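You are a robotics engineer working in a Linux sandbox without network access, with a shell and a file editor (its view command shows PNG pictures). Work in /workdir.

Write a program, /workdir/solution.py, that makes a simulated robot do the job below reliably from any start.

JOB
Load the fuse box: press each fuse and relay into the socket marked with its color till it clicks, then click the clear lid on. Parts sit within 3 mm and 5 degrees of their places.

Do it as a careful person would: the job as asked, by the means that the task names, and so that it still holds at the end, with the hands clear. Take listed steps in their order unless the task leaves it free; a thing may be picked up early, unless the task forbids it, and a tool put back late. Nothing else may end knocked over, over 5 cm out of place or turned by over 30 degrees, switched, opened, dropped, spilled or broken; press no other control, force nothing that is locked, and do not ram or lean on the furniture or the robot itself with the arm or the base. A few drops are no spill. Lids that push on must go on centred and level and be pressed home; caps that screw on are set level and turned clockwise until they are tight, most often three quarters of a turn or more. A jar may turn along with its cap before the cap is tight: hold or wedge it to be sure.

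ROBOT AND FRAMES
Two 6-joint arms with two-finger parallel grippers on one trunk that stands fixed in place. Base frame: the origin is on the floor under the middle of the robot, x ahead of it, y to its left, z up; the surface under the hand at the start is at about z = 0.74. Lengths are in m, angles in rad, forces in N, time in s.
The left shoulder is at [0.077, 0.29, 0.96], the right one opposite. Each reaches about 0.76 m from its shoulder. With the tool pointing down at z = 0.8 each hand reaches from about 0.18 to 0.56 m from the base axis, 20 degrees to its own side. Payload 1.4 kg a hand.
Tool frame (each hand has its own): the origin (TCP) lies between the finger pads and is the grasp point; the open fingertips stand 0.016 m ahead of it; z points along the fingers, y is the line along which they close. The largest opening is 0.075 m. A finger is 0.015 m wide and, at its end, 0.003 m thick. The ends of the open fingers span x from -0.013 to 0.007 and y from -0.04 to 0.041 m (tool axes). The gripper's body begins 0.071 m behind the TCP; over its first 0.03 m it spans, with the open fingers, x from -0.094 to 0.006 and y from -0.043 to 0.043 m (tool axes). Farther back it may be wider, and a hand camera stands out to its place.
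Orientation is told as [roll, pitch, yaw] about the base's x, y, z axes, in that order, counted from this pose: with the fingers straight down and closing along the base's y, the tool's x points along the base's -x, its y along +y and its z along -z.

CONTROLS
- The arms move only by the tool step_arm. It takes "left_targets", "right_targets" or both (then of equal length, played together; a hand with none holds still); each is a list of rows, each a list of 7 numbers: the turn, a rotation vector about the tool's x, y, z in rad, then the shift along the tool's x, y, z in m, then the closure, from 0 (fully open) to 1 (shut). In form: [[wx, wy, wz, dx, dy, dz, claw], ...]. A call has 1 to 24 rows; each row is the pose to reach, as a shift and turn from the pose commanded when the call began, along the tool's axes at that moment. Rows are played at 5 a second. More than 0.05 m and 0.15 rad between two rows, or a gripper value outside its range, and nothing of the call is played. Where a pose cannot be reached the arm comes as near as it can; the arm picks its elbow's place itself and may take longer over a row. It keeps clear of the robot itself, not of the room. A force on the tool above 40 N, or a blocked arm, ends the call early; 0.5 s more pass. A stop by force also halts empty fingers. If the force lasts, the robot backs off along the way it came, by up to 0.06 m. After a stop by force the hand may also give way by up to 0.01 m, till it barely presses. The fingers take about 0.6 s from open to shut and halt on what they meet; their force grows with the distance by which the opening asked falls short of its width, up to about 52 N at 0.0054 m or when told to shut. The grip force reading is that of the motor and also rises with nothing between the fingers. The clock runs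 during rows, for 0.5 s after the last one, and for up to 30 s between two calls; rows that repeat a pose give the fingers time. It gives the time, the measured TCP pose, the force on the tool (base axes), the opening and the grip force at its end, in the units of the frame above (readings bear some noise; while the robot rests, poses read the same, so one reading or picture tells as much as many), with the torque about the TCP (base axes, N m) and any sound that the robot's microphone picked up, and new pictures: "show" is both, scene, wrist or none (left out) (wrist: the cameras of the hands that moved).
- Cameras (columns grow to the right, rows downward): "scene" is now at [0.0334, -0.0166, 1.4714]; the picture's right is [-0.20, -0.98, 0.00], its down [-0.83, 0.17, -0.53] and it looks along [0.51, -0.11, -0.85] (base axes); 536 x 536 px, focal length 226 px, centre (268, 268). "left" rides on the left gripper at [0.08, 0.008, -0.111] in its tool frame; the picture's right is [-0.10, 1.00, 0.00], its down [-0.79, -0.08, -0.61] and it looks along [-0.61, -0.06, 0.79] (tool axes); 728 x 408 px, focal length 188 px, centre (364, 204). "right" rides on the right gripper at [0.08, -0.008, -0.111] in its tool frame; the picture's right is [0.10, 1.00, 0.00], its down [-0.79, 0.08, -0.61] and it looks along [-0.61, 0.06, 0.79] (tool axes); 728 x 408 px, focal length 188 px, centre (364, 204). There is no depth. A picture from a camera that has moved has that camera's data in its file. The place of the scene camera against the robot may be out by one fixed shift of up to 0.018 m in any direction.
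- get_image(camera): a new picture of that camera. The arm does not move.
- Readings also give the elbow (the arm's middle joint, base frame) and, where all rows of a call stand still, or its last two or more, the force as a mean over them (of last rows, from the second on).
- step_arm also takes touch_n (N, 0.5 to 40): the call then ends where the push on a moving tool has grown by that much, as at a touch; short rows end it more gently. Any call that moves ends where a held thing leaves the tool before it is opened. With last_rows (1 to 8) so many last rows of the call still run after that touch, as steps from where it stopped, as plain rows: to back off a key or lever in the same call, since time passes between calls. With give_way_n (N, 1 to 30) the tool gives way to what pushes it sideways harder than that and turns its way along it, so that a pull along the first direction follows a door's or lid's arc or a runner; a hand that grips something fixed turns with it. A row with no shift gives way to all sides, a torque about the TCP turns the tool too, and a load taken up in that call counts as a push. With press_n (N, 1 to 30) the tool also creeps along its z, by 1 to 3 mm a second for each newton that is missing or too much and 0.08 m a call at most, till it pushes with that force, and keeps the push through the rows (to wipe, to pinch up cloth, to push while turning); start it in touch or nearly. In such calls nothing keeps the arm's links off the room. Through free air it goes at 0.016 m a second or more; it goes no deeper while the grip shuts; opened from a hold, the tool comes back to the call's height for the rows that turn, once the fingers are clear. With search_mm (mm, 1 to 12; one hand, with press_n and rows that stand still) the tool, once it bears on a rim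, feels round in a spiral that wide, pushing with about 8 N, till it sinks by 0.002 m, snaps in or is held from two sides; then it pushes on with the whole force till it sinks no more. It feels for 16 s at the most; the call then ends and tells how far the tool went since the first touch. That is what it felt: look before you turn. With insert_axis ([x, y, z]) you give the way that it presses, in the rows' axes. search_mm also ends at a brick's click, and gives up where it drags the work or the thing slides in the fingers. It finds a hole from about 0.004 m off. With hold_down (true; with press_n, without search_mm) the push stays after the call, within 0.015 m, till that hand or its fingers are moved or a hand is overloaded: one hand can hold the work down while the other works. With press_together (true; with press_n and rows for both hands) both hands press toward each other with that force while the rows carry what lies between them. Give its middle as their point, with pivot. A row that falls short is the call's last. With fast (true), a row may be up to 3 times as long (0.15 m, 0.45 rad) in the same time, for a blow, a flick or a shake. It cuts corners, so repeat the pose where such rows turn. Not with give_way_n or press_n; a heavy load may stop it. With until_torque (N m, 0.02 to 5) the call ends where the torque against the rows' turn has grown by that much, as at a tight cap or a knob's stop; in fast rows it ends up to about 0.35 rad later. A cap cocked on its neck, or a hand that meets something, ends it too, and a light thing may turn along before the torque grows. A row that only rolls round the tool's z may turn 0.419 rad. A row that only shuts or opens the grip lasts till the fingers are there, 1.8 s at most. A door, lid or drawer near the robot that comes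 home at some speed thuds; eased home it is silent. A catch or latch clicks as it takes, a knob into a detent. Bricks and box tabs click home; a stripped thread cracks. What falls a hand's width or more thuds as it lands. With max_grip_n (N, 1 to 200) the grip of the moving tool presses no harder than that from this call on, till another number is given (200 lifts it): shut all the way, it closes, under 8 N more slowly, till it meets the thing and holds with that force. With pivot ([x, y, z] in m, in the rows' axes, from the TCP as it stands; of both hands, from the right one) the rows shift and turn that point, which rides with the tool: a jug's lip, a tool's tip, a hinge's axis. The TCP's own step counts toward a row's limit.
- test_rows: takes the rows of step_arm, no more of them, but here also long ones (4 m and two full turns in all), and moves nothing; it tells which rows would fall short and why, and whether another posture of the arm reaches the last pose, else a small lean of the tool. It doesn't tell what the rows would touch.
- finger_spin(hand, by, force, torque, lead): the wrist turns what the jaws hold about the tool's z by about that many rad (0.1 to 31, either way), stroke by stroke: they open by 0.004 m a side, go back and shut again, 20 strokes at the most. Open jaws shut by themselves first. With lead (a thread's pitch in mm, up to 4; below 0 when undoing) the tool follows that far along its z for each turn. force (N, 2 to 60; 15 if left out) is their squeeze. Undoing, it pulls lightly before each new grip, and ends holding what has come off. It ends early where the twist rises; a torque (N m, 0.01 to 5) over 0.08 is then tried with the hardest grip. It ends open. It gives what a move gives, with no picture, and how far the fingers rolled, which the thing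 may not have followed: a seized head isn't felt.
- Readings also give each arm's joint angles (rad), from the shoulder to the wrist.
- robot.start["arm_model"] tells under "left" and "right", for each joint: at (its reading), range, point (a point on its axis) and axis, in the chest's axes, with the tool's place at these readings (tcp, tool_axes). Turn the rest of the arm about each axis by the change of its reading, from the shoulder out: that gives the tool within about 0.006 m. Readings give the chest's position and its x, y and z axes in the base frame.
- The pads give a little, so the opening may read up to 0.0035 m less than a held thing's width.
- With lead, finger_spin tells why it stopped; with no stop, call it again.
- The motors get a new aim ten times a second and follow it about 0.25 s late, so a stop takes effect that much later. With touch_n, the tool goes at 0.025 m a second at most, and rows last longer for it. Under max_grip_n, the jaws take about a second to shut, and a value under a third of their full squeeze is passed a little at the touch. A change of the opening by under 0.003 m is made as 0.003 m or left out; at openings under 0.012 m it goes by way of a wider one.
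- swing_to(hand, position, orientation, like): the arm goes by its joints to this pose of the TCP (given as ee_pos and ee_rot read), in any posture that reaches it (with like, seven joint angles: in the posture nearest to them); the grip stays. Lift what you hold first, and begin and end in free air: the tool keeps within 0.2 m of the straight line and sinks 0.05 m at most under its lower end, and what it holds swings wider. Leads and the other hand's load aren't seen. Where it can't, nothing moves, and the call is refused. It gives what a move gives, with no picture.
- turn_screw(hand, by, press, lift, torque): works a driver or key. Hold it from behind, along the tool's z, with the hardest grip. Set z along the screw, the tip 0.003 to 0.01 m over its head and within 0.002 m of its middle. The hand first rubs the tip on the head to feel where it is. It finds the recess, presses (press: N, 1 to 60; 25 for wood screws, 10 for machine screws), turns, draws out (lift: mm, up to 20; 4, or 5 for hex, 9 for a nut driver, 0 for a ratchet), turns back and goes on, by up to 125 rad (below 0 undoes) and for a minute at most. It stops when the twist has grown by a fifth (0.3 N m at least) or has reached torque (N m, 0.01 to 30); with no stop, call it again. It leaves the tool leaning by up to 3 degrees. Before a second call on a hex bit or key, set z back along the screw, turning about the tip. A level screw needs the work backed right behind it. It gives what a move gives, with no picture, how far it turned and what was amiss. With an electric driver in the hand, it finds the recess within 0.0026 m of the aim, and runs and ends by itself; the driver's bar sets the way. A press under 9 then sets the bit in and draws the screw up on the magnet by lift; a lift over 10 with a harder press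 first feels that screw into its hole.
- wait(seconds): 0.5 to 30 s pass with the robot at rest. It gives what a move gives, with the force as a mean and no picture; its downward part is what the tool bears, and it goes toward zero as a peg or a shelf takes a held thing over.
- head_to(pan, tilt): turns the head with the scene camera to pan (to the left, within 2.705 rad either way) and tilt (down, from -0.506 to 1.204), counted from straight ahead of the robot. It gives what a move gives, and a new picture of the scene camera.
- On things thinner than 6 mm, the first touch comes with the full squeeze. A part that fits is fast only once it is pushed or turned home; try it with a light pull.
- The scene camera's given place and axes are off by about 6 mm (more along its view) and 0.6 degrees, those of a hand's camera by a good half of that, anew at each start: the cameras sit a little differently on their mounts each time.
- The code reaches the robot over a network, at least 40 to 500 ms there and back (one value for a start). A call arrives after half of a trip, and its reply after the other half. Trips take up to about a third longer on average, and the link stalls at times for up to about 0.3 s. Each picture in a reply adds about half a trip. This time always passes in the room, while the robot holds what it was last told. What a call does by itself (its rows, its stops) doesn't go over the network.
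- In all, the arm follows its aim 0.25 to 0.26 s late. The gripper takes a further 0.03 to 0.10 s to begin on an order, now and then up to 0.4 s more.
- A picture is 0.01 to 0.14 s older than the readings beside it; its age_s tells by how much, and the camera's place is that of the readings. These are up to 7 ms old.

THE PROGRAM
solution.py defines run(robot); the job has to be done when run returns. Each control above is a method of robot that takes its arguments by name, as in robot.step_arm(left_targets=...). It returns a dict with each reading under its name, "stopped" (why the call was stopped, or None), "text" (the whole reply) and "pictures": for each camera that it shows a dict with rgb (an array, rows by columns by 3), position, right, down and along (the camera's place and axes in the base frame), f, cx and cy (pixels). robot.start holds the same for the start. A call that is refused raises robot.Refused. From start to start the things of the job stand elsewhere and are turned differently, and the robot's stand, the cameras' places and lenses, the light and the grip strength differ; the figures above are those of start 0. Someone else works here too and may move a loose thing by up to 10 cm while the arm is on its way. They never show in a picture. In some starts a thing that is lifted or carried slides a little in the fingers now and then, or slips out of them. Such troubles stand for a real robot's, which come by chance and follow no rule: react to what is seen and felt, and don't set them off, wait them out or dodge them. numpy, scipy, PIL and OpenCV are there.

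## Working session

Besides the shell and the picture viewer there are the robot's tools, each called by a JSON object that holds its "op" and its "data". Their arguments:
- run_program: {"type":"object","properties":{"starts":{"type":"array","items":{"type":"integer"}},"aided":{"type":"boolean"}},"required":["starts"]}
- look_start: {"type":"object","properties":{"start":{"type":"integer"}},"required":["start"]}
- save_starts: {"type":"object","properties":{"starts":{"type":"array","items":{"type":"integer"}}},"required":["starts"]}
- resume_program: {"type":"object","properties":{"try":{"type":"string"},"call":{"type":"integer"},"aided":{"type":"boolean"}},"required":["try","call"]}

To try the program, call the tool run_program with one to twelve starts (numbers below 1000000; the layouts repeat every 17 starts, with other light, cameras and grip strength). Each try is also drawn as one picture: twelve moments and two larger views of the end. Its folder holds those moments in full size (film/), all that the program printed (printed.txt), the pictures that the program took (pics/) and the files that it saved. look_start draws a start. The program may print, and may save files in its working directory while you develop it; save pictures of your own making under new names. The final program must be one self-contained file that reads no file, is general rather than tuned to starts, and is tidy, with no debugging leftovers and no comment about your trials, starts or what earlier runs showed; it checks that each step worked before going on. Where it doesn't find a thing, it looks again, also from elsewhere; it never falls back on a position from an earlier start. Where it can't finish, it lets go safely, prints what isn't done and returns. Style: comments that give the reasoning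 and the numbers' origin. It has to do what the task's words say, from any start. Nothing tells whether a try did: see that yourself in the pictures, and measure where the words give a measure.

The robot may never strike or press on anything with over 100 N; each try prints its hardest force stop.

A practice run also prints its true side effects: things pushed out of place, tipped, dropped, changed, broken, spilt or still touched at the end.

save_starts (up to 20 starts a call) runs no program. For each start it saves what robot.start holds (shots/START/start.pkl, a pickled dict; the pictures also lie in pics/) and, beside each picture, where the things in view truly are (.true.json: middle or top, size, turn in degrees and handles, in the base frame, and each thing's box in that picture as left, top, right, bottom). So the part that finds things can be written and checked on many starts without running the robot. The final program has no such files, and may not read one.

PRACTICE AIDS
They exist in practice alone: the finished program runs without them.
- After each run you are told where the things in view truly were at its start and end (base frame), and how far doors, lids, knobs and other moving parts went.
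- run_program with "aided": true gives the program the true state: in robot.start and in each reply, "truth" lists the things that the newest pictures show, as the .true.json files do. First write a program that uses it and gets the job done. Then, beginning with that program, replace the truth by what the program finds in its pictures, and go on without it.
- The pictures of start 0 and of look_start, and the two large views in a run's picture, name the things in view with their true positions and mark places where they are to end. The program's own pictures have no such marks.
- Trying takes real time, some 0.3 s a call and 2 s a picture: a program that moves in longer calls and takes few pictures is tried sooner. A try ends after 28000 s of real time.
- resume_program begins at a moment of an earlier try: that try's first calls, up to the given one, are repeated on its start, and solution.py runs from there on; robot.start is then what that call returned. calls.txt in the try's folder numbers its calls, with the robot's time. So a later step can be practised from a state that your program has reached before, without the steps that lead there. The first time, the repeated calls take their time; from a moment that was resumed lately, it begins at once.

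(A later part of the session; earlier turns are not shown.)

```bash
cd /workdir; cat src/37_lid.py src/40_calibration.py src/50_motion.py
```

```text
# ---------------------------------------------------------------- exact poses from edges

def outlines(part, at, views, things):
    """For each picture that shows them: the view, the part's pose in its camera's frame, and a set of edges."""
    for view in views:
        thing = inv(view.camera) @ at
        for edges in part.outlines(inv(thing)[:3, 3]):
            edges = edges[view.sees(apply(at, edges.points), things, 0.0015)]
            if len(edges.rows) > 3:
                yield view, thing, edges


def polish(part, at, start, spread, views, things):
    """A pose that is right to a pixel or two, made exact; and the share of the part's edges that show there.

    `start` is the pose to be expected, and the rows of `spread` the standard twists by which that may be off.
    """
    images, prior = {view: view.rgb.astype(np.float32) for view in views}, np.linalg.inv(spread).T
    for reach in (3.0, 2.5, 2.0, 1.5, 1.5):
        rows, misfit, found = [prior], [-prior @ twist(inv(start) @ at)], [[False]]
        for view, thing, edges in outlines(part, at, views, things):
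            offset, slope, clear = measure_edges(view, images[view], thing, edges, reach)
            system = edge_system(offset, slope, clear, reach, 0.8)
            rows.append(system[0])
            misfit.append(system[1])
            found.append(clear & (np.abs(offset) < 1.2))
        at = at @ untwist(np.linalg.lstsq(np.vstack(rows), np.concatenate(misfit), rcond=None)[0])
    return at, np.concatenate(found).mean()


def fit_lid(lid, start, spread, views, things):
    """As `polish`, for a lid that may be some pixels off."""
    at = start
    for blur, scale in ((2.5, 1), (1.2, 0.1)):
        # The cover only tints what is behind it, so its edges are about half as strong as others.
        shown = [(view, 4 * edge_strength(view.rgb.astype(np.float32), blur), thing, edges)
                 for view, thing, edges in outlines(lid, at, views, things)]
        if shown:
            at = at @ align_edges(shown, scale * spread.T @ spread)
    return polish(lid, at, start, spread, views, things)


def find_lid(lid, place, views, things):
    """As `fit_part`, for the lid. Its handle is a bar that is darker than what lies round it, which gives the start."""
    middle = np.array([*place[:2], surface_height(place[None])[0] + 0.056])
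    views, darks = best_views(middle, 0.04, views, things), []
    if not views:
        return None, 0.0, 0.0
    for view in views:
        bright, width = np.log(view.smooth.mean(2) + 12), int(0.045 * view.focal / norm(view.camera[:3, 3] - middle))
        darks.append(cv2.GaussianBlur(np.minimum(ndimage.grey_closing(bright, width) - bright, 0.7), (0, 0), width / 12))
    probes, signs = corners((0,), (-44, -24, -16, -8, 0, 8, 16, 24, 44), (0,)), np.array([-1.5] + [1] * 7 + [-1.5])

    def placed(steps):
        return shift(middle + steps[..., :3]) @ turn(2, steps[..., 3]) @ turn(0, steps[..., 4])

    def darkness(steps):
        values = np.array([sample(dark, view.project(apply(placed(steps), probes)))[..., 0] @ signs for view, dark in zip(views, darks)])
        return values.mean(0) + values.min(0) / 2 - 0.05 * (steps[:, 4] / 0.1) ** 2 - 0.05 * (steps[:, 2] / 0.015) ** 2

    start = placed(maximise(darkness, np.zeros(5), np.diag([0.03, 0.03, 0.014, 2, 0.08]), first=20000, rounds=10)[0])
    return *fit_lid(lid, start, np.diag([0.06, 0.08, 0.05, 0.002, 0.003, 0.003]), views, things), np.inf
# ---------------------------------------------------------------- where everything truly is

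SIDES = ("left", "right")


class Calibration:
    """Kalman filter over the arms' errors and the places of the bench and the panel.

    The readings come from the motors, so each true joint angle is taken as the reading plus
    an offset, a sag with the gravity torque, play that gravity takes up, play that trails the
    last motion, and a small rest that changes as the joint moves. Every picture corrects all
    of it from the edges of the panel's marks, the board and the fingers.
    """

    OFFSET, SAG, DROOP, TRAIL, MOUNT, REST, FOOT = (np.arange(6) + 6 * k for k in range(7))
    ARM = {"left": 0, "right": 42}
    BENCH, PANEL = np.arange(6) + 84, np.arange(6) + 90
    REST_SIGMA = np.array([2.0, 1.5, 1.5, 1.5, 2.0, 2.5]) * 1e-3
    PANEL_SIGMA = np.array([1e-4, 1e-4, 0.004, 0.0006, 0.0006, 1e-5])      # it is loose between stops

    def __init__(self, mounts, bench):
        arm = np.r_[[0.035] * 6, 1e-4, 0.003, 0.005, 0.02, 0.02, 0.02, 1e-4, 1e-4, 1e-4, [0.004] * 3,
                    [0.003] * 6, [0.006] * 3, [0.003, 0.003, 0.005], self.REST_SIGMA, [0.005] * 3, [0.004] * 3]
        self.sigma = np.r_[arm, arm, 0.001, 0.001, 0.06, 0.04, 0.09, 0.002, self.PANEL_SIGMA]
        self.state, self.covariance = np.zeros(len(self.sigma)), np.diag(self.sigma ** 2)
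        self.mounts, self.rough_bench = mounts, bench
        self.q, self.trail = {}, {side: np.zeros(6) for side in SIDES}

    def follow(self, side, q):
        """Take up new joint readings."""
        travel = q - self.q.get(side, q)
        self.q[side] = q
        self.trail[side] = np.clip(self.trail[side] + travel / 0.004, -1, 1)
        self.fade(self.REST + self.ARM[side], np.exp(-np.abs(travel) / 0.1 - np.abs(travel).max() / 0.5))

    def fade(self, index, keep):
        """Let some of the state drift back toward its first, unknown condition."""
        scale = np.ones(len(self.state))
        scale[index] = keep
        self.state *= scale
        self.covariance = self.covariance * np.outer(scale, scale) + np.diag((1 - scale ** 2) * self.sigma ** 2)

    def joint_errors(self, side, q, trail, state):
        arm, load = state[..., self.ARM[side]:], gravity_load(q)
        return (arm[..., self.OFFSET] + arm[..., self.SAG] * load + arm[..., self.DROOP] * np.tanh(load / 0.1)
                + arm[..., self.TRAIL] * trail + arm[..., self.REST])

    def frames(self, state=None):
        """Poses of the hands, the cameras and the panel in the bench frame."""
        state = self.state if state is None else state
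        base = inv(self.rough_bench @ untwist(state[..., self.BENCH]))
        out = {"base": base, "bench": np.broadcast_to(np.eye(4), base.shape), "panel": untwist(state[..., self.PANEL])}
        for side, q in self.q.items():
            out[side + " base"] = (base @ shift(ARM_BASE[side]) @ untwist(state[..., self.FOOT + self.ARM[side]])
                                   @ shift(-ARM_BASE[side]))
            out[side] = out[side + " base"] @ forward(side, q + self.joint_errors(side, q, self.trail[side], state))
            out[side + " camera"] = out[side] @ self.mounts[side] @ untwist(state[..., self.MOUNT + self.ARM[side]])
        return out

    def relative(self, viewer, names, state):
        """Poses of frames as another frame sees them, with their twists' change with the state."""
        frames, out = self.frames(state + 1e-6 * np.vstack([0 * state, np.eye(len(state))])), {}
        for name in names:
            poses = inv(frames[viewer]) @ frames[name]
            change = inv(poses[0]) @ poses[1:]
            out[name] = poses[0], np.c_[change[:, 2, 1], change[:, 0, 2], change[:, 1, 0], change[:, :3, 3]].T / 1e-6
        return out

    def solve(self, state, rows, misfit):
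        """One Gauss-Newton step from `state` for measurements scaled to unit noise."""
        gain = self.covariance @ rows.T
        gain = np.linalg.solve(rows @ gain + np.eye(len(rows)), gain.T).T
        return self.state + gain @ (misfit + rows @ (state - self.state)), self.covariance - gain @ rows @ self.covariance

    def pulled(self, viewer, name, target):
        """The state that most cheaply shows a frame at a target pose; a start for the edge fit."""
        state, weight = self.state, 1 / np.array([0.002] * 3 + [0.0001] * 3)
        for _ in range(3):
            thing, change = self.relative(viewer, [name], state)[name]
            state, _ = self.solve(state, weight[:, None] * change, weight * twist(inv(thing) @ target))
        return state

    def spread(self, viewer, name):
        """A frame's pose as another frame sees it, and the covariance of its twist."""
        thing, change = self.relative(viewer, [name], self.state)[name]
        return thing, change @ self.covariance @ change.T + 1e-10 * np.eye(6)

    def fit(self, views, state, shown, noise):
        """Fit the state to edges in pictures from one camera pose. `shown` names each frame's edges.

        Returns the share of each frame's edges that lie where they belong, and keeps the
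        result if that is enough for one of them.
        """
        images, found = [view.rgb.astype(np.float32) for view in views], {}
        for reach in (2.5, 2.0, 1.5, 1.5):
            rows, misfit = [np.zeros((1, len(state)))], [[0.0]]
            for name, (thing, change) in self.relative(views[0].side + " camera", shown, state).items():
                offset, slope, clear = (np.concatenate(column) for column in zip(
                    *[measure_edges(view, image, thing, shown[name], reach) for view, image in zip(views, images)]))
                found[name] = np.mean(clear & (np.abs(offset) < 0.8))
                system = edge_system(offset, slope, clear, reach, noise)
                rows.append(system[0] @ change)
                misfit.append(system[1])
            state, covariance = self.solve(state, np.vstack(rows), np.concatenate(misfit))
        if max(found.values(), default=0) < 0.45:
            return {}
        self.state, self.covariance = state, (covariance + covariance.T) / 2
        return found

    def fit_fingers(self, views):
        """Find how a camera sits on its mount: its open fingers are all that stays put in its pictures."""
        side = views[0].side
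        strength = np.median([edge_strength(view.rgb.astype(np.float32), 1.2) for view in views], axis=0)
        hand, covariance = self.spread(side + " camera", side)
        hand = hand @ align_edges([(views[0], strength, hand, FINGER_EDGES)], 2 * covariance)
        return self.fit(views, self.pulled(side + " camera", side, hand), {side: FINGER_EDGES}, 1.5)

    def correct(self, view, things):
        """Correct the state from the panel and the bench in a picture."""
        camera, image, state = view.side + " camera", view.rgb.astype(np.float32), self.state

        def visible(name, edges):
            frames = self.frames(state)
            view.camera = frames[camera]
            edges = edges.outline((inv(frames[name]) @ view.camera)[:3, 3])
            return edges[view.sees(apply(frames[name], edges.points), things)]

        bench_edges = visible("bench", BENCH_EDGES)
        panel, (bench, covariance) = find_panel(view, image, *self.spread(camera, "panel"), things), self.spread(camera, "bench")
        if panel is not None:
            state = self.pulled(camera, "panel", panel)
        elif np.sqrt(covariance[3:, 3:].trace()) > 0.015:
            return {}                    # too unsure to tell one edge from the next
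        elif len(bench_edges.rows) > 30:
            state = self.pulled(camera, "bench", bench @ align_edges([(view, edge_strength(image, 1.2), bench, bench_edges)], covariance))
        shown = {"panel": visible("panel", PANEL_EDGES), "bench": visible("bench", BENCH_EDGES)}
        # Edges are good to about 0.3 pixels, but neighbours err together.
        return self.fit([view], state, {name: edges for name, edges in shown.items() if len(edges.rows) > 15}, 0.8)
# ---------------------------------------------------------------- moving the arms

PICK_RISE, STAND_OFF, RELEASE = 0.035, 0.045, 0.004


class Setback(Exception):
    """A step did not work out; the caller looks again and tries anew."""


def other(side):
    return SIDES[side == "left"]


def reported_pose(reply, side):
    return pose(Rotation.from_euler("xyz", reply[side + "_ee_rot"]).as_matrix(), reply[side + "_ee_pos"]) @ TOOL_DOWN


class Hand:
    """What is known of one arm besides its calibration."""

    # Friction makes each joint stop this far (rad) short of its aim, whichever way it moves; more for each N m that it bears.
    DEAD_BAND, BAND_PER_LOAD = np.array([4.0, 4.5, 8.5, 11.0, 8.0, 6.5]) * 1e-3, np.array([0, 1.2e-3, 0, 0, 0, 0])
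    STIFFNESS = np.array([80.0, 80.0, 80.0, 10.0, 10.0, 10.0])       # N m for each rad of lead, from the force readings

    def __init__(self):
        self.aim, self.sure = None, False  # the commanded pose, and whether the robot has been told it in full
        self.heading = np.zeros(6)        # the way each joint was last driven, -1 to 1
        self.trim = np.zeros(6)           # what the joints have lately fallen short by, besides friction
        self.claw, self.opening, self.force, self.push, self.joints = 0.0, FULL_OPENING, np.zeros(3), 0.0, None
        self.held, self.cast = None, np.zeros(2)      # the part in it; its camera's colour cast


class Rig:
    """Both arms, moved in true poses of the bench frame and kept clear of what is known to be there."""

    PARKED = {"left": np.array([0.1, -0.15, 1.75, 1.35, 0, 0]), "right": np.array([-0.1, -0.15, 1.75, 1.35, 0, 0])}
    TRAVEL_MARGIN = 0.012

    def __init__(self, robot):
        self.robot, self.hands, self.loose, mounts = robot, {side: Hand() for side in SIDES}, [], {}
        for side in SIDES:
            picture = robot.start["pictures"][side]
            axes = Rotation.from_matrix(np.c_[picture["right"], picture["down"], picture["along"]]).as_matrix()
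            mounts[side] = inv(reported_pose(robot.start, side)) @ pose(axes, picture["position"])
        # The search for the panel starts from the middle of the table in front of the robot.
        self.calibration = Calibration(mounts, shift([0.5, -0.12, 0.74 - MAT_Z * MM]))
        self.unseen = [(np.eye(4), Solid(corners((-900, 900), (-1500, 1500), (-300, 50)), step=9999))]
        self.clicked = False
        self.absorb(robot.start)

    def absorb(self, reply):
        for side, hand in self.hands.items():
            self.calibration.follow(side, inverse(side, reported_pose(reply, side)))
            hand.opening, hand.force, hand.joints = reply[side + "_width"], np.array(reply[side + "_force"]), reply[side + "_joint angles"]
        self.frames = self.calibration.frames()
        self.clicked |= any(sound in str(reply.get("heard")) for sound in ("snap", "click"))
        return reply

    # ---- true angles and readings

    def angles(self, side, tool=None):
        """True joint angles for tool poses, or for the present one."""
        return inverse(side, inv(self.frames[side + " base"]) @ (self.frames[side] if tool is None else tool))

    def tool(self, side, angles):
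        return self.frames[side + " base"] @ forward(side, angles)

    def readings(self, side, angles):
        """What the motors will read when the joints truly stand at these angles."""
        calibration = self.calibration
        trail = np.clip(calibration.trail[side] + (angles - self.angles(side)) / 0.004, -1, 1)
        return angles - calibration.joint_errors(side, angles, trail, calibration.state)

    def room(self, side, tool):
        """Joint travel left at tool poses, less what the friction lead takes."""
        angles = self.angles(side, tool)
        offset = self.calibration.state[Calibration.OFFSET + Calibration.ARM[side]]
        return np.minimum(joint_room(angles), joint_room(angles - offset) - 0.025)

    # ---- obstacles

    def arm_shapes(self, side, loaded=True):
        hand, base = self.hands[side], self.frames[side + " base"]
        shapes = [(self.frames[side], hand_shape(hand.opening))]
        if hand.held and loaded:
            shapes.append((self.frames[side] @ hand.held.pose, hand.held.solid))
        joints = [ARM_BASE[side]] + arm_points(side, self.angles(side))
        for a, b in zip(joints, joints[1:3]):
            across = unit(np.cross(UP, joints[3] - joints[0]))
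            shapes.append((base @ pose(np.c_[np.cross(across, unit(b - a)), across, unit(b - a)], a), LINK))
        return shapes

    def resting(self, but=()):
        held = [hand.held for hand in self.hands.values()]
        return [(thing.pose, thing.solid) for thing in self.loose
                if thing.pose is not None and thing not in held and thing not in but]

    def scenery(self, but=()):
        fixed = [(np.eye(4), solid) for solid in (MAT, FIXTURES, LEAFLET)] + [(self.frames["base"], ROOM)]
        return fixed + self.unseen + self.resting(but)

    def occluders(self, but=()):
        """What can hide a thing from a camera, besides the arms."""
        carried = [(self.frames[side] @ hand.held.pose, hand.held.body)
                   for side, hand in self.hands.items() if hand.held and hand.held not in but]
        return [(np.eye(4), FIXTURES), (np.eye(4), LEAFLET)] + self.resting(but) + carried

    def gaps(self, side, angles, things=None, limit=0.03):
        """Clearance of the arm, with what it holds, at each of a stack of true angles."""
        if things is None:
            # The robot keeps its arms apart by their readings, which are some centimetres off.
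            return np.minimum(self.gaps(side, angles, self.scenery()),
                              self.gaps(side, angles, self.arm_shapes(other(side)), 0.05) - 0.02)
        hand, tools = self.hands[side], self.tool(side, angles)
        gaps = separation(tools, hand_shape(hand.opening), things, limit)
        if hand.held:
            gaps = np.minimum(gaps, separation(tools @ hand.held.pose, hand.held.solid, things, limit))
        elbow, wrist, _ = arm_points(side, angles)
        forearm = apply(self.frames[side + " base"], np.linspace(elbow, wrist, 6, axis=1))
        return np.minimum(gaps, clearance(forearm, things, LINK_RADIUS + limit) - LINK_RADIUS)

    def route(self, side, goal):
        """Corners of a clear path in joint space, from a lazily checked road map; or None."""
        start, lever = self.angles(side), np.array([0.5, 0.5, 0.4, 0.25, 0.2, 0.12])
        end_gaps = self.gaps(side, np.array([start, goal]))

        def spare(points):
            # An end that is itself close to something may be left and reached all the same.
            need = np.minimum(*[gap - 0.001 + 0.08 * np.abs(points - end) @ lever for gap, end in zip(end_gaps, (start, goal))])
            return self.gaps(side, points) - np.minimum(need, self.TRAVEL_MARGIN)

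        def passable(a, b):
            return spare(np.linspace(a, b, 3 + int(np.abs(b - a) @ lever / 0.012))).min() > 0

        if passable(start, goal):
            return np.array([start, goal])
        for count in (60, 250):
            ends = self.tool(side, np.array([start, goal]))
            raised = self.angles(side, np.concatenate([shift(UP * h) @ ends for h in (0.03, 0.07, 0.13)]
                                                      + [ends @ shift(-UP * h) for h in (0.04, 0.1)]))
            mixes = RANDOM.dirichlet([0.6, 0.6, 0.4], count) @ np.array([start, goal, self.PARKED[side]])
            nearby = np.tile([start, goal], (count // 5, 1)) + RANDOM.normal(size=(count // 5 * 2, 6)) * 0.025 / lever
            nodes = np.vstack([raised, self.PARKED[side], nearby, mixes + RANDOM.normal(size=(count, 6)) * 0.2])
            nodes = nodes[joint_room(nodes) > 0.09]
            nodes = np.vstack([start, goal, nodes[spare(nodes) > 0.5 * self.TRAVEL_MARGIN]])
            cost = norm((nodes[:, None] - nodes) * lever) + 0.02
            checked = set()
            for _ in range(count):
                distance, back = dijkstra(cost, indices=0, return_predecessors=True)
                if np.isinf(distance[1]):
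                    break
                path = [1]
                while path[-1]:
                    path.append(back[path[-1]])
                for i, j in zip(path, path[1:]):
                    if (i, j) not in checked and not passable(nodes[i], nodes[j]):
                        cost[i, j] = cost[j, i] = np.inf
                        break
                    checked.add((i, j))
                else:
                    return nodes[path[::-1]]
        return None

    # ---- commands

    def know_aim(self, side):
        """Rows count from the commanded pose, which a stop changes. A swing to where the hand is makes it known again."""
        hand = self.hands[side]
        if hand.aim is None:
            hand.aim, hand.sure, hand.heading, hand.push = forward(side, self.calibration.q[side]), False, np.zeros(6), 0.0
        if not hand.sure:
            angles = Rotation.from_matrix((hand.aim @ TOOL_DOWN)[:3, :3]).as_euler("xyz")
            with contextlib.suppress(self.robot.Refused):        # close by the other hand; the next move tries again
                self.absorb(self.robot.swing_to(hand=side, position=hand.aim[:3, 3].tolist(), orientation=angles.tolist(),
                                                like=list(hand.joints)))
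                hand.sure = True

    def send(self, side, aims, claw=None, **options):
        """Command poses in the readings' frame, with rows in between where they lie too far apart.

        Returns whether all were played; a stop ends it early.
        """
        hand, poses = self.hands[side], []
        for before, aim in zip([hand.aim, *aims], aims):
            step = twist(inv(before) @ aim)
            poses += list(self.straight(before, aim, 2 + int(max(norm(step[:3]) / 0.145, norm(step[3:]) / 0.048)))[1:])
        hand.claw = float(hand.claw if claw is None else claw)
        for i in range(0, len(poses), 24):
            rows = [[*twist(inv(hand.aim) @ aim).tolist(), hand.claw] for aim in poses[i:i + 24]]
            reply = self.absorb(self.robot.step_arm(**{side + "_targets": rows}, **options))
            hand.aim, stopped = poses[i + len(rows) - 1], reply["stopped"] or "out of reach" in reply["text"]
            if stopped or "press_n" in options:
                for either in self.hands.values():               # the arm that stood still is affected as well
                    either.aim = None
            self.check_holds()
            if stopped:
                return False
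        return True

    def check_holds(self):
        """Fingers that have come together have lost their part. It is taken to lie under them till it is seen again."""
        for side, hand in self.hands.items():
            if hand.held and hand.opening < 0.002:
                part, hand.held = hand.held, None
                part.pose = lay(part, self.frames[side] @ part.pose)
                raise Setback(f"the {part} slipped out of the {side} hand")

    def follow(self, side, path, pace=1.0, push=0.0):
        """Move through true joint angles, each joint aiming ahead by its dead band.

        `pace` is the share of the top speed. The end is eased so that no joint overshoots.
        `push` (N) adds the lead that makes the tool press straight down that much harder.
        """
        self.know_aim(side)
        hand, now = self.hands[side], self.calibration.q[side]
        path = np.vstack([np.linspace(a, b, 8, endpoint=False) for a, b in zip(path, path[1:])] + [path[-1]])
        tools = forward(side, path)
        steps = np.array([twist(step) for step in inv(tools[:-1]) @ tools[1:]])
        # A row may be 0.15 rad and 0.05 m long; a third of that is left for the lead.
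        length = np.r_[0, np.cumsum(np.maximum(norm(steps[:, :3]) / 0.105, norm(steps[:, 3:]) / 0.032) / pace + 1e-9)]
        speed = np.r_[0.4, np.ones(int(length[-1])), 0.45, 0.15]
        stations = np.cumsum(speed) / speed.sum() * length[-1]
        goals = self.readings(side, np.stack([np.interp(stations, length, column) for column in path.T], -1))
        aims, heading = [], 0.7 * hand.heading
        for before, goal, force in zip(np.vstack([now, goals]), goals, np.interp(range(len(goals)), (-1, 2), (hand.push, push))):
            heading = np.clip(heading + (goal - before) / 0.0005, -1, 1)
            lead = hand.trim + heading * (hand.DEAD_BAND + hand.BAND_PER_LOAD * np.abs(gravity_load(goal)))
            lead -= jacobian(side, goal)[5] * force / hand.STIFFNESS if force else 0
            aims.append(np.clip(goal + lead, JOINT_LOW - [0, 0, 0.1, 0, 0, 0] + 0.003, JOINT_HIGH - 0.003))
        hand.heading, hand.push = heading, push
        return self.send(side, forward(side, np.array(aims)))

    def travel(self, side, goal):
        """Go to true joint angles by a clear path."""
        path = self.route(side, goal)
        if path is None:
            raise Setback(f"no clear path for the {side} arm")
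        self.hands[side].trim /= 2        # it holds only for postures like the last one
        if not self.follow(side, path):
            raise Setback(f"the {side} arm was stopped on its way")

    def straight(self, start, goal, count=8):
        """Tool poses along a straight line."""
        return start @ untwist(np.linspace(0, 1, count)[:, None] * twist(inv(start) @ goal))

    def slide(self, side, goal, pace=0.4, push=0.0):
        """Move the tool along a straight line."""
        return self.follow(side, self.angles(side, self.straight(self.frames[side], goal)), pace, push)

    def settle(self, side, goal, tolerance=(0.001, 0.001, 0.0015), tries=4):
        """Slide to a pose and correct until the TCP, or the held part's pins, are within a tolerance along the bench's axes."""
        hand = self.hands[side]
        points = apply(hand.held.pose, np.vstack(hand.held.pins)) if hand.held else np.zeros((1, 3))
        for _ in range(tries):
            if not self.slide(side, goal, 0.3):
                raise Setback(f"the {side} hand met something")
            # Misses of the joints that nearly cancel at the tool are mostly chance, so they are damped out.
            effect = jacobian(side, self.angles(side)) * np.repeat([0.15, 1], 3)[:, None]
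            miss = effect.T @ effect @ (self.angles(side, goal) - self.angles(side))
            hand.trim = np.clip(hand.trim + 0.6 * np.linalg.solve(effect.T @ effect + 0.002 * np.eye(6), miss), -0.03, 0.03)
            if (np.abs(apply(self.frames[side] - goal, points)) < tolerance).all():
                break

    def grip(self, side, opening, force=200):
        """Set the fingers; 0 shuts them on what is between them."""
        self.know_aim(side)
        self.send(side, [self.hands[side].aim], np.clip(1 - opening / FULL_OPENING, 0, 1), max_grip_n=force)

    def feel_in(self, side):
        """Let the arm's own spiral search seat what stands on a socket's rim."""
        self.know_aim(side)
        down = -self.frames[side][2, :3]
        self.send(side, [self.hands[side].aim] * 2, press_n=8, search_mm=3, insert_axis=down.tolist())
        self.know_aim(side)

    def let_go(self, side, stroke=RELEASE):
        """Open the fingers a little; the part's pose is a bench pose again."""
        hand = self.hands[side]
        part, hand.held = hand.held, None
        if part:
            part.pose = self.frames[side] @ part.pose
        self.grip(side, hand.opening + 0.001 + 2 * stroke)

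    def rise(self, side, height=PICK_RISE):
        return self.slide(side, shift(UP * height) @ self.frames[side], 0.3)

    def withdraw(self, side):
        """Draw a hand away from what is round it: straight up, or an empty one back along its fingers if that is clearer."""
        here = self.frames[side]
        ways = [self.straight(here, goal, 4)[1:] for goal in (shift(UP * PICK_RISE) @ here, here @ shift(-UP * STAND_OFF))]
        merits = [self.gaps(side, self.angles(side, way)).mean() + 0.2 * min(self.room(side, way).min(), 0) for way in ways]
        self.slide(side, ways[0 if self.hands[side].held else int(np.argmax(merits))][-1], 0.3)

    # ---- looking

    def hands_in_view(self, side):
        shapes = [(self.frames[side], hand_shape(self.hands[side].opening, 2))] + self.arm_shapes(other(side), False)
        return [(inv(self.frames[side + " camera"]) @ frame, solid) for frame, solid in shapes]

    def look(self, side):
        """Take a picture with one hand's camera, and let it correct the calibration."""
        view = View(self.robot.get_image(camera=side)["pictures"][side], side)
        view.hands, view.cast = self.hands_in_view(side), self.hands[side].cast
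        view.found = self.calibration.correct(view, self.occluders())
        self.frames = self.calibration.frames()
        view.camera, view.hands = self.frames[side + " camera"], self.hands_in_view(side)
        return view

    def viewpoints(self, side, targets, distance, elevation=(40, 90), count=3000, keep=150):
        """True angles and camera poses of clear places from which a target shows beside the fingers."""
        targets = np.atleast_2d(targets)[RANDOM.integers(len(np.atleast_2d(targets)), size=count)]
        rise, bearing = RANDOM.uniform(*elevation, count) * DEG, RANDOM.uniform(-np.pi, np.pi, count)
        sight = turn(2, bearing) @ turn(1, np.pi / 2 + rise) @ turn(2, RANDOM.uniform(-np.pi, np.pi, count))
        # The fingers fill the picture's lower half; the target is put 15 to 38 degrees above the middle.
        aside = turn(1, RANDOM.uniform(-25, 25, count) * DEG) @ turn(0, -RANDOM.uniform(15, 38, count) * DEG)
        cameras = shift(targets) @ sight @ shift(-RANDOM.uniform(*distance, count)[:, None] * UP) @ aside
        tools = cameras @ inv(self.frames[side + " camera"]) @ self.frames[side]
        good = np.flatnonzero(self.room(side, tools) > 0.08)[:keep]
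        angles = self.angles(side, tools[good])
        clear = self.gaps(side, angles) > 1.3 * self.TRAVEL_MARGIN
        return angles[clear], cameras[good][clear]
```

```bash
cd /workdir; cat src/60_survey.py src/70_grasps.py
```

```text
# ---------------------------------------------------------------- surveying the table

def park(rig, side):
    if np.abs(rig.angles(side) - rig.PARKED[side]).max() > 0.1:
        rig.travel(side, rig.PARKED[side])
        rig.hands[side].sure = False      # so that no error of the aim can build up over many moves


def calibrate(rig, side):
    """Look at the panel from at least four postures that differ widely; returns the pictures."""
    postures, views = [rig.PARKED[side]], []
    for _ in range(14):
        unsure = np.sqrt(rig.calibration.covariance.diagonal()[Calibration.BENCH[3:]])
        lost = unsure.max() > 0.02
        target = RANDOM.normal(size=3) * unsure * (0.6 if len(postures) > 1 else 0)
        angles, _ = rig.viewpoints(side, target, (0.27, 0.36) if lost else (0.19, 0.34), (55 if lost else 35, 90), 9000)
        if not len(angles):
            continue
        novelty = norm((angles[:, None] - postures) * [2, 2, 1.5, 1, 1, 0.6]).min(1)
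        postures.append(angles[novelty.argmax() if views else novelty.argmin()])
        rig.travel(side, postures[-1])
        view = rig.look(side)
        if view.found.get("panel", 0) > 0.55:
            views.append(view)
        if len(views) >= 4 and rig.calibration.fit_fingers(views):
            rig.frames = rig.calibration.frames()
            return views
    raise Setback(f"the {side} camera does not find the fuse panel")


def table_spots(rig, step=0.035):
    """Bench points that cover the table as far as the arms reach, at the height of a lying fuse."""
    x, y = grid(np.arange(-0.24, 0.3, step), np.arange(-0.52, 0.52, step))
    spots = np.c_[x, y, 0 * x]
    spots[:, 2] = surface_height(spots) + 0.006
    across = apply(inv(rig.frames["base"]), spots)[:, 1]
    return spots[(LEAFLET.distance(spots) > 0.005) & (across > -0.66) & (across < 0.43)]


def cover(rig, side, spots, views, most, need=2.0):
    """Take pictures, the most useful first, till each spot has been seen well `need` times."""
    def worth(view):
        return np.clip((sharpness(view, spots) - 0.35) / 0.45, 0, 1)     # 0.8 px/mm shows a fuse's blades

    missing = np.full(len(spots), need) - sum(worth(view) for view in views)
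    trial = View(rig.robot.start["pictures"][side], side)
    trial.hands, taken = rig.hands_in_view(side)[:1], []
    while len(taken) < most and (missing > 0.3).any():
        angles, cameras = rig.viewpoints(side, spots[missing > 0.3], (0.17, 0.33), (35, 90), 4000)
        gains = []
        for goal, trial.camera in zip(angles, cameras):
            gains.append(np.minimum(worth(trial), np.maximum(missing, 0) ** 2 / need).sum()
                         / (4 + np.abs(goal - rig.angles(side)).max()) * 4)
        if max(gains, default=0) < 0.02 * len(spots):
            break
        rig.travel(side, angles[np.argmax(gains)])
        taken.append(rig.look(side))
        missing = missing - worth(taken[-1])
    return taken


def colour_cast(views, spots):
    """A camera's colour cast, from the mat in its pictures."""
    mat = spots[spots[:, 2] < BOARD_Z * MM]
    colours = np.vstack([sample(view.smooth, view.project(mat))[sharpness(view, mat) > 0.4] for view in views])
    return np.median(chroma(colours), 0) - chroma(SURFACE_COLOURS["mat"])


def find_parts(rig, parts, views):
    """Set the poses of the parts that the pictures show.

    The lid goes first, since through it the board looks as grey as a relay; white and brown go
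    last, since glare gives other parts those colours.
    """
    spots, parts = table_spots(rig, SPOT_STEP), sorted(parts, key=lambda part: (part.name in ("white", "brown"), part.kind == "fuse"))
    for part in parts:
        part.pose = None
    for group in ([part for part in parts if part.kind == "lid"], [part for part in parts if part.kind != "lid"]):
        for part, places in zip(group, candidates(group, views, spots, rig.resting()) if group else []):
            places = [place for place in places if all(norm(place - decoy) > 0.025 for decoy in part.decoys)]
            at, fit, _ = locate(part, places, views, rig.occluders(), 1.5)[0]
            part.pose = at if fit > (0.5 if part.kind == "lid" else 0.12) else None


def survey(rig):
    """Calibrate both arms, picture the whole table and find the parts."""
    views = []
    park(rig, "left")
    for side in SIDES[::-1]:
        own = calibrate(rig, side)
        spots = table_spots(rig)
        across = apply(inv(rig.frames["base"]), spots)[:, 1]
        own += cover(rig, side, spots[across < -0.1] if side == "right" else spots[across > -0.3], views + own, 6)
        rig.hands[side].cast[:] = colour_cast(own, spots)
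        views += own
        park(rig, side)
    find_parts(rig, rig.loose, views)
    rig.unseen = []
    return views


def aim_camera(rig, side, place, distance, elevation, merit):
    """Bring a camera to the clear viewpoint of a place that `merit` rates best, for the least travel."""
    trial = View(rig.robot.start["pictures"][side], side)
    own, others = rig.hands_in_view(side)[:1], rig.arm_shapes(other(side), False)
    for spare in (0.07, 0.2):
        angles, cameras = rig.viewpoints(side, place, distance + np.array([0, spare]), elevation, 12000, 300)
        merits = []
        for goal, trial.camera in zip(angles, cameras):
            trial.hands = own + [(inv(trial.camera) @ frame, solid) for frame, solid in others]
            merits.append(merit(trial) / norm(trial.camera[:3, 3] - place) / (3 + np.abs(goal - rig.angles(side)).max()))
        if max(merits, default=0) > 0.1:
            return rig.travel(side, angles[np.argmax(merits)])
    raise Setback(f"the {side} camera finds no viewpoint")


def close_look(rig, side, part, earlier):
    """A picture of a resting part from close by, and from a direction unlike those of earlier ones."""
    place, size, things = part.pose[:3, 3], part.solid.high[0], rig.occluders([part])
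    probes = place + corners((-1, 1), (-1, 1), (0.5,)) * size / MM

    def merit(view):
        sight = unit(view.camera[:3, 3] - place)
        novelty = min([norm(unit(old.camera[:3, 3] - place) - sight) for old in earlier] + [1.0])
        return view.sees(probes, things).mean() ** 3 * (0.1 + novelty)

    aim_camera(rig, side, place, 0.08 + 2 * size, (35, 85), merit)
    return rig.look(side)


def nearer_side(rig, place):
    """The arm to look at a place with. The left one does most of the picking, so it is favoured."""
    left, right = (norm(apply(rig.frames["base"], ARM_BASE[side][None])[0] - place) for side in SIDES)
    return "left" if left < max(right, 0.62) else "right"


def search(rig, part):
    """Find a part anew: first round the place where it was last, then on the whole table."""
    spots = table_spots(rig)
    for radius in (0.15, 2.0) if part.pose is not None else (2.0,):
        near = spots[norm(spots - (0 if part.pose is None else part.pose[:3, 3])) < radius]
        sides, views = np.array([nearer_side(rig, spot) for spot in near]), []
        for side in np.unique(sides).tolist():
            park(rig, other(side))
            views += cover(rig, side, near[sides == side], views, 6)
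        find_parts(rig, [part], views)
        if part.pose is not None:
            return
    part.decoys = []
    raise Setback(f"the {part} is nowhere to be seen")


def inspect(rig, part):
    """Make sure of a resting part's pose in pictures from close by, searching for it if it has gone."""
    for _ in range(4):
        if part.pose is None:
            search(rig, part)
        side, views = nearer_side(rig, part.pose[:3, 3]), []
        park(rig, other(side))
        while len(views) < 5:
            views.append(close_look(rig, side, part, views))
            if len(views) > 1:
                at, part.fit, lead = locate(part, [part.pose[:3, 3]], views, rig.occluders([part]), 0.7)[0]
                # Bare metal and glare pass for a faint white or grey part, so those have to show better.
                found = part.fit > {"white": 0.6, "horn": 0.42, "clear": 0.55}.get(part.name, 0.18)
                if found:
                    moved, part.pose = norm(at[:3, 3] - part.pose[:3, 3]) > 0.012, at
                    if (lead > 300 and not moved) or len(views) == 5:
                        return
                elif len(views) > 2 or part.fit < 0.1:
                    break
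        part.decoys.append(part.pose[:3, 3])
        search(rig, part)
    raise Setback(f"the {part} does not show clearly")
# ---------------------------------------------------------------- choosing grasps

PAD = np.stack(grid(np.arange(-7, 7, 2), [0], np.arange(-11, 16, 2)), -1) * MM      # 4 square mm for each spot
FINGER_ENDS = corners((FINGER_PROFILE[0][1], FINGER_FRONT), (0,), (FINGER_TIP,))
HALF_TURN = turn(2, [0, np.pi])          # every part fits its place both ways round


class Grasps:
    """Poses of the tool in a part's frame, each with its width, the stroke that a finger opens beyond that, and a merit."""

    def __init__(self, poses, widths, strokes, merits):
        self.poses, self.widths, self.strokes, self.merits = poses, widths, strokes, merits

    def __len__(self):
        return len(self.merits)

    def __getitem__(self, keep):
        return Grasps(*(column[keep] for column in vars(self).values()))

    def __add__(self, more):
        return Grasps(*map(np.concatenate, zip(vars(self).values(), vars(more).values())))

    def rated(self, bonus):
        return Grasps(self.poses, self.widths, self.strokes, self.merits + bonus)

    def best(self, count):
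        """The best few, with some chance in it so that they differ, and a second try differs from the first."""
        return self[np.argsort(-self.merits - RANDOM.normal(size=len(self)) * 0.08)[:count]]


def grasps_across(part, frames, leans):
    """Grasps that close along the y axes of frames in the part, leaning (degrees) about those axes."""
    lean, dx, dz = grid(leans * DEG, np.arange(-12, 13, 3) * MM, np.arange(-26, 5, 1.5) * MM)
    found = []
    for frame in frames:
        reach = part.span @ frame[:3, 1]
        poses = frame @ turn(1, lean) @ TOOL_DOWN @ shift(np.c_[dx, 0 * dx + (reach.max() + reach.min()) / 2, dz])
        spots = apply(poses, PAD)
        touch = within(spots, -part.half, part.half)
        area, middle = 4 * touch.sum(1), (spots * touch[..., None]).sum(1) / (touch.sum(1, keepdims=True) + 1e-9)
        # Much pad on the body forgives an error of the aim; pads near the pins' line make the push straight.
        merits = np.minimum(area / 110, 1) + area / 800 - norm(middle[:, :2]) / 0.03
        found.append(Grasps(poses, 0 * dx + np.ptp(reach), 0 * dx, merits)[area > 45])
    return functools.reduce(Grasps.__add__, found)


def grip_width(part, in_hand):
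    return np.ptp(part.span @ in_hand[1, :3])


def square_grasps(part):
    return grasps_across(part, turn(2, np.arange(4) * np.pi / 2), np.arange(0, 360, 10))


def side_angle(part, directions):
    """How far directions in the part's frame are from the normal of a side that it should lie on."""
    return np.arccos(np.clip(np.abs(directions[..., int(part.kind == "fuse"):2]).max(-1), 0, 1))


def carrying_grasps(part):
    """Grasps at any yaw, which are good enough to carry a part to a better place and to lay it on its side."""
    main = part.pose[:2, np.abs(part.pose[2, :3]).argmin()]
    yaws = np.arctan2(main[1], main[0]) + np.arange(0, 360, 15) * DEG
    grasps = grasps_across(part, pose(part.pose[:3, :3].T) @ turn(2, yaws), np.arange(-70, 41, 7.5))
    closing = np.abs(grasps.poses[:, :3, 1])
    # A skew part turns as the fingers shut, and pin ends give less hold than a face.
    return grasps.rated(-1.5 * np.arccos(np.minimum(closing.max(1), 1)) - 0.5 * closing[:, 2] ** 2
                        - 3 * np.maximum(side_angle(part, grasps.poses[:, :3, 2]) - 45 * DEG, 0))


def feasible(rig, side, part, at, grasps, strokes, floor, most=500):
    """The grasps that can be made from above on a part at a pose, each with the widest stroke that has room.

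    The fingertips stay `floor` above the body's underside.
    """
    tools = at @ grasps.poses
    lowest = apply(tools, FINGER_ENDS)[..., 2].min(1) - apply(at, part.body.box)[:, 2].min()
    grasps = grasps[(lowest > floor) & (tools[:, 2, 2] < -0.3) & (np.abs(tools[:, 2, 1]) < 0.6)]
    tools = at @ grasps.poses
    room = np.minimum(rig.room(side, tools), rig.room(side, shift(UP * PICK_RISE) @ tools))
    grasps = grasps.rated(2 * np.minimum(room, 0.25) - 0.5 * (1 + tools[:, 2, 2]))[room > 0.02].best(4 * most)
    things = rig.scenery([part])
    gaps = separation(at @ grasps.poses, BODY, things, 0.015)
    grasps = grasps.rated(gaps / 0.03)[gaps > 0.004].best(2 * most)
    grasps.strokes[:] = 0
    for stroke, width in itertools.product(strokes, np.unique(grasps.widths.round(3))):
        rest = np.flatnonzero((grasps.strokes == 0) & (grasps.widths.round(3) == width))
        gaps = separation(at @ grasps.poses[rest], hand_shape(width, 0, stroke + 0.001), things, 0.003)
        grasps.strokes[rest[gaps > 0.0003]] = stroke
    return grasps.rated(grasps.strokes / 0.008)[grasps.strokes > 0].best(most)


def pick_grasps(rig, side, part, grasps):
    return feasible(rig, side, part, part.pose, grasps, (0.008, 0.005, 0.003, 0.002), 0.0005)


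def pushing_grasps(rig, side, part):
    """Grasps with which the part can be pressed into its socket: by its head, and a fuse by its broad faces."""
    grasps = square_grasps(part)
    grasps = grasps[(grasps.poses[:, 2, 2] < -np.cos(36 * DEG)) & (grasps.widths < 2.1 * part.half[1])]
    grasps = grasps.rated(-0.3 * (grasps.widths > 0.05))          # the handle's rounded ends hold the lid less squarely
    return functools.reduce(Grasps.__add__, [feasible(rig, side, part, socket, grasps, [RELEASE], 0.004, 150)
                                             for socket in rig.frames["panel"] @ part.socket @ HALF_TURN])


def shared_grasps(gives, takes, most=2500):
    """Pairs of grasps with which one hand can take the part from the other, and their merits; the best come first."""
    gives, takes = (grasps[index] for grasps, index in zip((gives, takes), grid(np.arange(len(gives)), np.arange(len(takes)))))
    merits, apart = gives.merits + takes.merits, (gives.poses[:, :3, 2] * takes.poses[:, :3, 2]).sum(1) < 0.35
    keep = np.flatnonzero(apart)
    keep = keep[np.argsort(-merits[keep] - RANDOM.normal(size=len(keep)) * 0.4)[:most]]
    gives, takes, gaps = gives[keep], takes[keep], np.full(len(keep), 0.006)
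    widths = np.c_[gives.widths, takes.widths].round(3)
    for pair, (back, away) in itertools.product(np.unique(widths, axis=0), [(0, 0), (0.015, 0), (0, 0.015)]):
        rest = np.flatnonzero((widths == pair).all(1) & (gaps > 0.0015))
        relative = shift(UP * away) @ inv(gives.poses[rest]) @ takes.poses[rest] @ shift(-UP * back)
        giver = [(np.eye(4), hand_shape(pair[0], stroke=RELEASE))]
        gaps[rest] = np.minimum(gaps[rest], separation(relative, hand_shape(pair[1], stroke=2 * RELEASE), giver, 0.006))
    merits = merits[keep] + gaps / 0.006
    order = np.argsort(-merits)
    order = order[gaps[order] > 0.0015]
    return gives[order], takes[order], merits[order]


def meeting_places(rig, giver, give, take, count=12000):
    """Poses of a part, low over the table between the arms, at which both hands can hold it; the best come first."""
    places = rig.frames["base"] @ pose(Rotation.random(count, RANDOM).as_matrix(),
                                       RANDOM.uniform((0.3, -0.08, 0.8), (0.44, 0.08, 0.92), (count, 3)))
    places = places[np.maximum((places @ give)[:, 2, 2], (places @ take)[:, 2, 2]) < 0]
    room = np.min([rig.room(side, places @ grasp @ shift(-UP * back)) for back in (0, STAND_OFF)
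                   for side, grasp in ((giver, give), (other(giver), take))], 0)
    order = np.argsort(2 * places[:, 2, 3] - np.minimum(room, 0.5))[:80]
    places = places[order[room[order] > 0.1]]
    for grasp in (give, take, take @ shift(-UP * STAND_OFF)):
        places = places[separation(places @ grasp, hand_shape(0.05), rig.scenery()) > 0.02]
    return places


def free_places(rig, side, part, count=6000):
    """Tool poses that lay the held part on its side on the bare mat between the arms; the best come first.

    The lid is too large for that, and goes back to where it was taken from.
    """
    if part.kind == "lid":
        return (shift(0.002 * UP) @ part.taken_from @ inv(part.pose))[None]
    spots = apply(rig.frames["base"], RANDOM.uniform((0.27, -0.04, 0), (0.37, 0.2, 0), (count, 3)))
    tools = (turn(2, RANDOM.uniform(-np.pi, np.pi, count)) @ turn(1, RANDOM.uniform(-55, 35, count) * DEG)
             @ turn(0, RANDOM.normal(size=count) * 0.1) @ TOOL_DOWN)
    lowest = np.minimum(apply(tools @ part.pose, part.solid.points)[..., 2].min(1), apply(tools, FINGER_ENDS)[..., 2].min(1))
    spots[:, 2] = MAT_Z * MM + 0.01
    space = clearance(spots[:, None], rig.scenery()[1:], 0.075)
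    tools[:, :3, 3] = spots - (tools @ part.pose)[:, :3, 3]
    tools[:, 2, 3] = MAT_Z * MM + 0.002 - lowest
    room = np.minimum(rig.room(side, tools), rig.room(side, shift(UP * PICK_RISE) @ tools))
    # For a hand-over, the left hand has to take it again with the fingers' straight edge toward its head.
    laid = tools @ part.pose
    again = rig.room("left", shift(spots) @ turn(2, np.arctan2(-laid[:, 1, 2], -laid[:, 0, 2])) @ TOOL_DOWN)
    merits = space / 0.05 + np.minimum(room, 0.3) + 2 * np.clip(again, 0, 0.4) - 2 * side_angle(part, laid[:, 2, :3])
    order = np.argsort(-merits)
    tools = tools[order[room[order] > 0.08][:400]]
    return tools[(separation(tools, BODY, rig.scenery()) > 0.008)
                 & (separation(tools, hand_shape(rig.hands[side].opening, 0, 3 * RELEASE), rig.scenery()) > 0)]


def drag_moves(rig, side, part, count=20000):
    """Start and end poses of shut fingertips that draw a part by its top to where it is easier to take; and merits."""
    top = apply(part.pose, part.solid.points)[:, 2].max()
    tools = pose(Rotation.random(count, RANDOM).as_matrix())
    tools = tools[tools[:, 2, 2] < -np.cos(65 * DEG)]
    ends = apply(tools, corners((-8, 7), (-3, 3), (FINGER_TIP,)))
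    weights = np.exp(-(ends[..., 2:] - ends[..., 2:].min(1, keepdims=True)) / 0.002)
    tools[:, :3, 3] = part.pose[:3, 3] - (ends * weights).sum(1) / weights.sum(1)
    tools[:, 2, 3] = top - ends[..., 2].min(1)
    tools = tools[rig.room(side, tools) > 0.03][:600]
    things, base = rig.scenery([part]), apply(rig.frames["base"], ARM_BASE[side][None])[0]
    tools = tools[separation(tools, hand_shape(0), things) > 0.004]
    if not len(tools):
        return tools, tools, np.zeros(0)
    ways = apply(turn(2, RANDOM.uniform(-np.pi, np.pi, 600)), np.array([[1.0, 0, 0]]))[:, 0] * RANDOM.uniform(0.025, 0.06, (600, 1))
    tools, goals = tools[RANDOM.integers(len(tools), size=600)], part.pose[:3, 3] + ways
    good = (rig.room(side, shift(ways) @ tools) > 0.03) & (np.abs(surface_height(goals) - surface_height(part.pose[None, :3, 3])) < 0.001)
    for share in (0.25, 0.5, 0.75, 1):
        good[good] = ((separation(shift(share * ways[good]) @ tools[good], hand_shape(0), things) > 0.004)
                      & (separation(shift(share * ways[good] + UP * 0.004) @ part.pose, part.solid, things) > 0))
    # What lies beside the part is judged on a ring at its height, which the surface under it does not touch.
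    around = apply(turn(2, np.arange(12) * np.pi / 6), np.array([[0.022, 0, 0.006], [0.034, 0, 0.006]])).reshape(-1, 3)
    crowding = (clearance((goals[:, None] + around)[:, :, None], things) < 0.001).mean(1)
    merits = -np.maximum(norm((goals - base)[:, :2]), 0.5) / 0.05 - 4 * crowding + tools[:, 2, 2] * -0.5
    return tools[good], shift(ways[good]) @ tools[good], merits[good]
```

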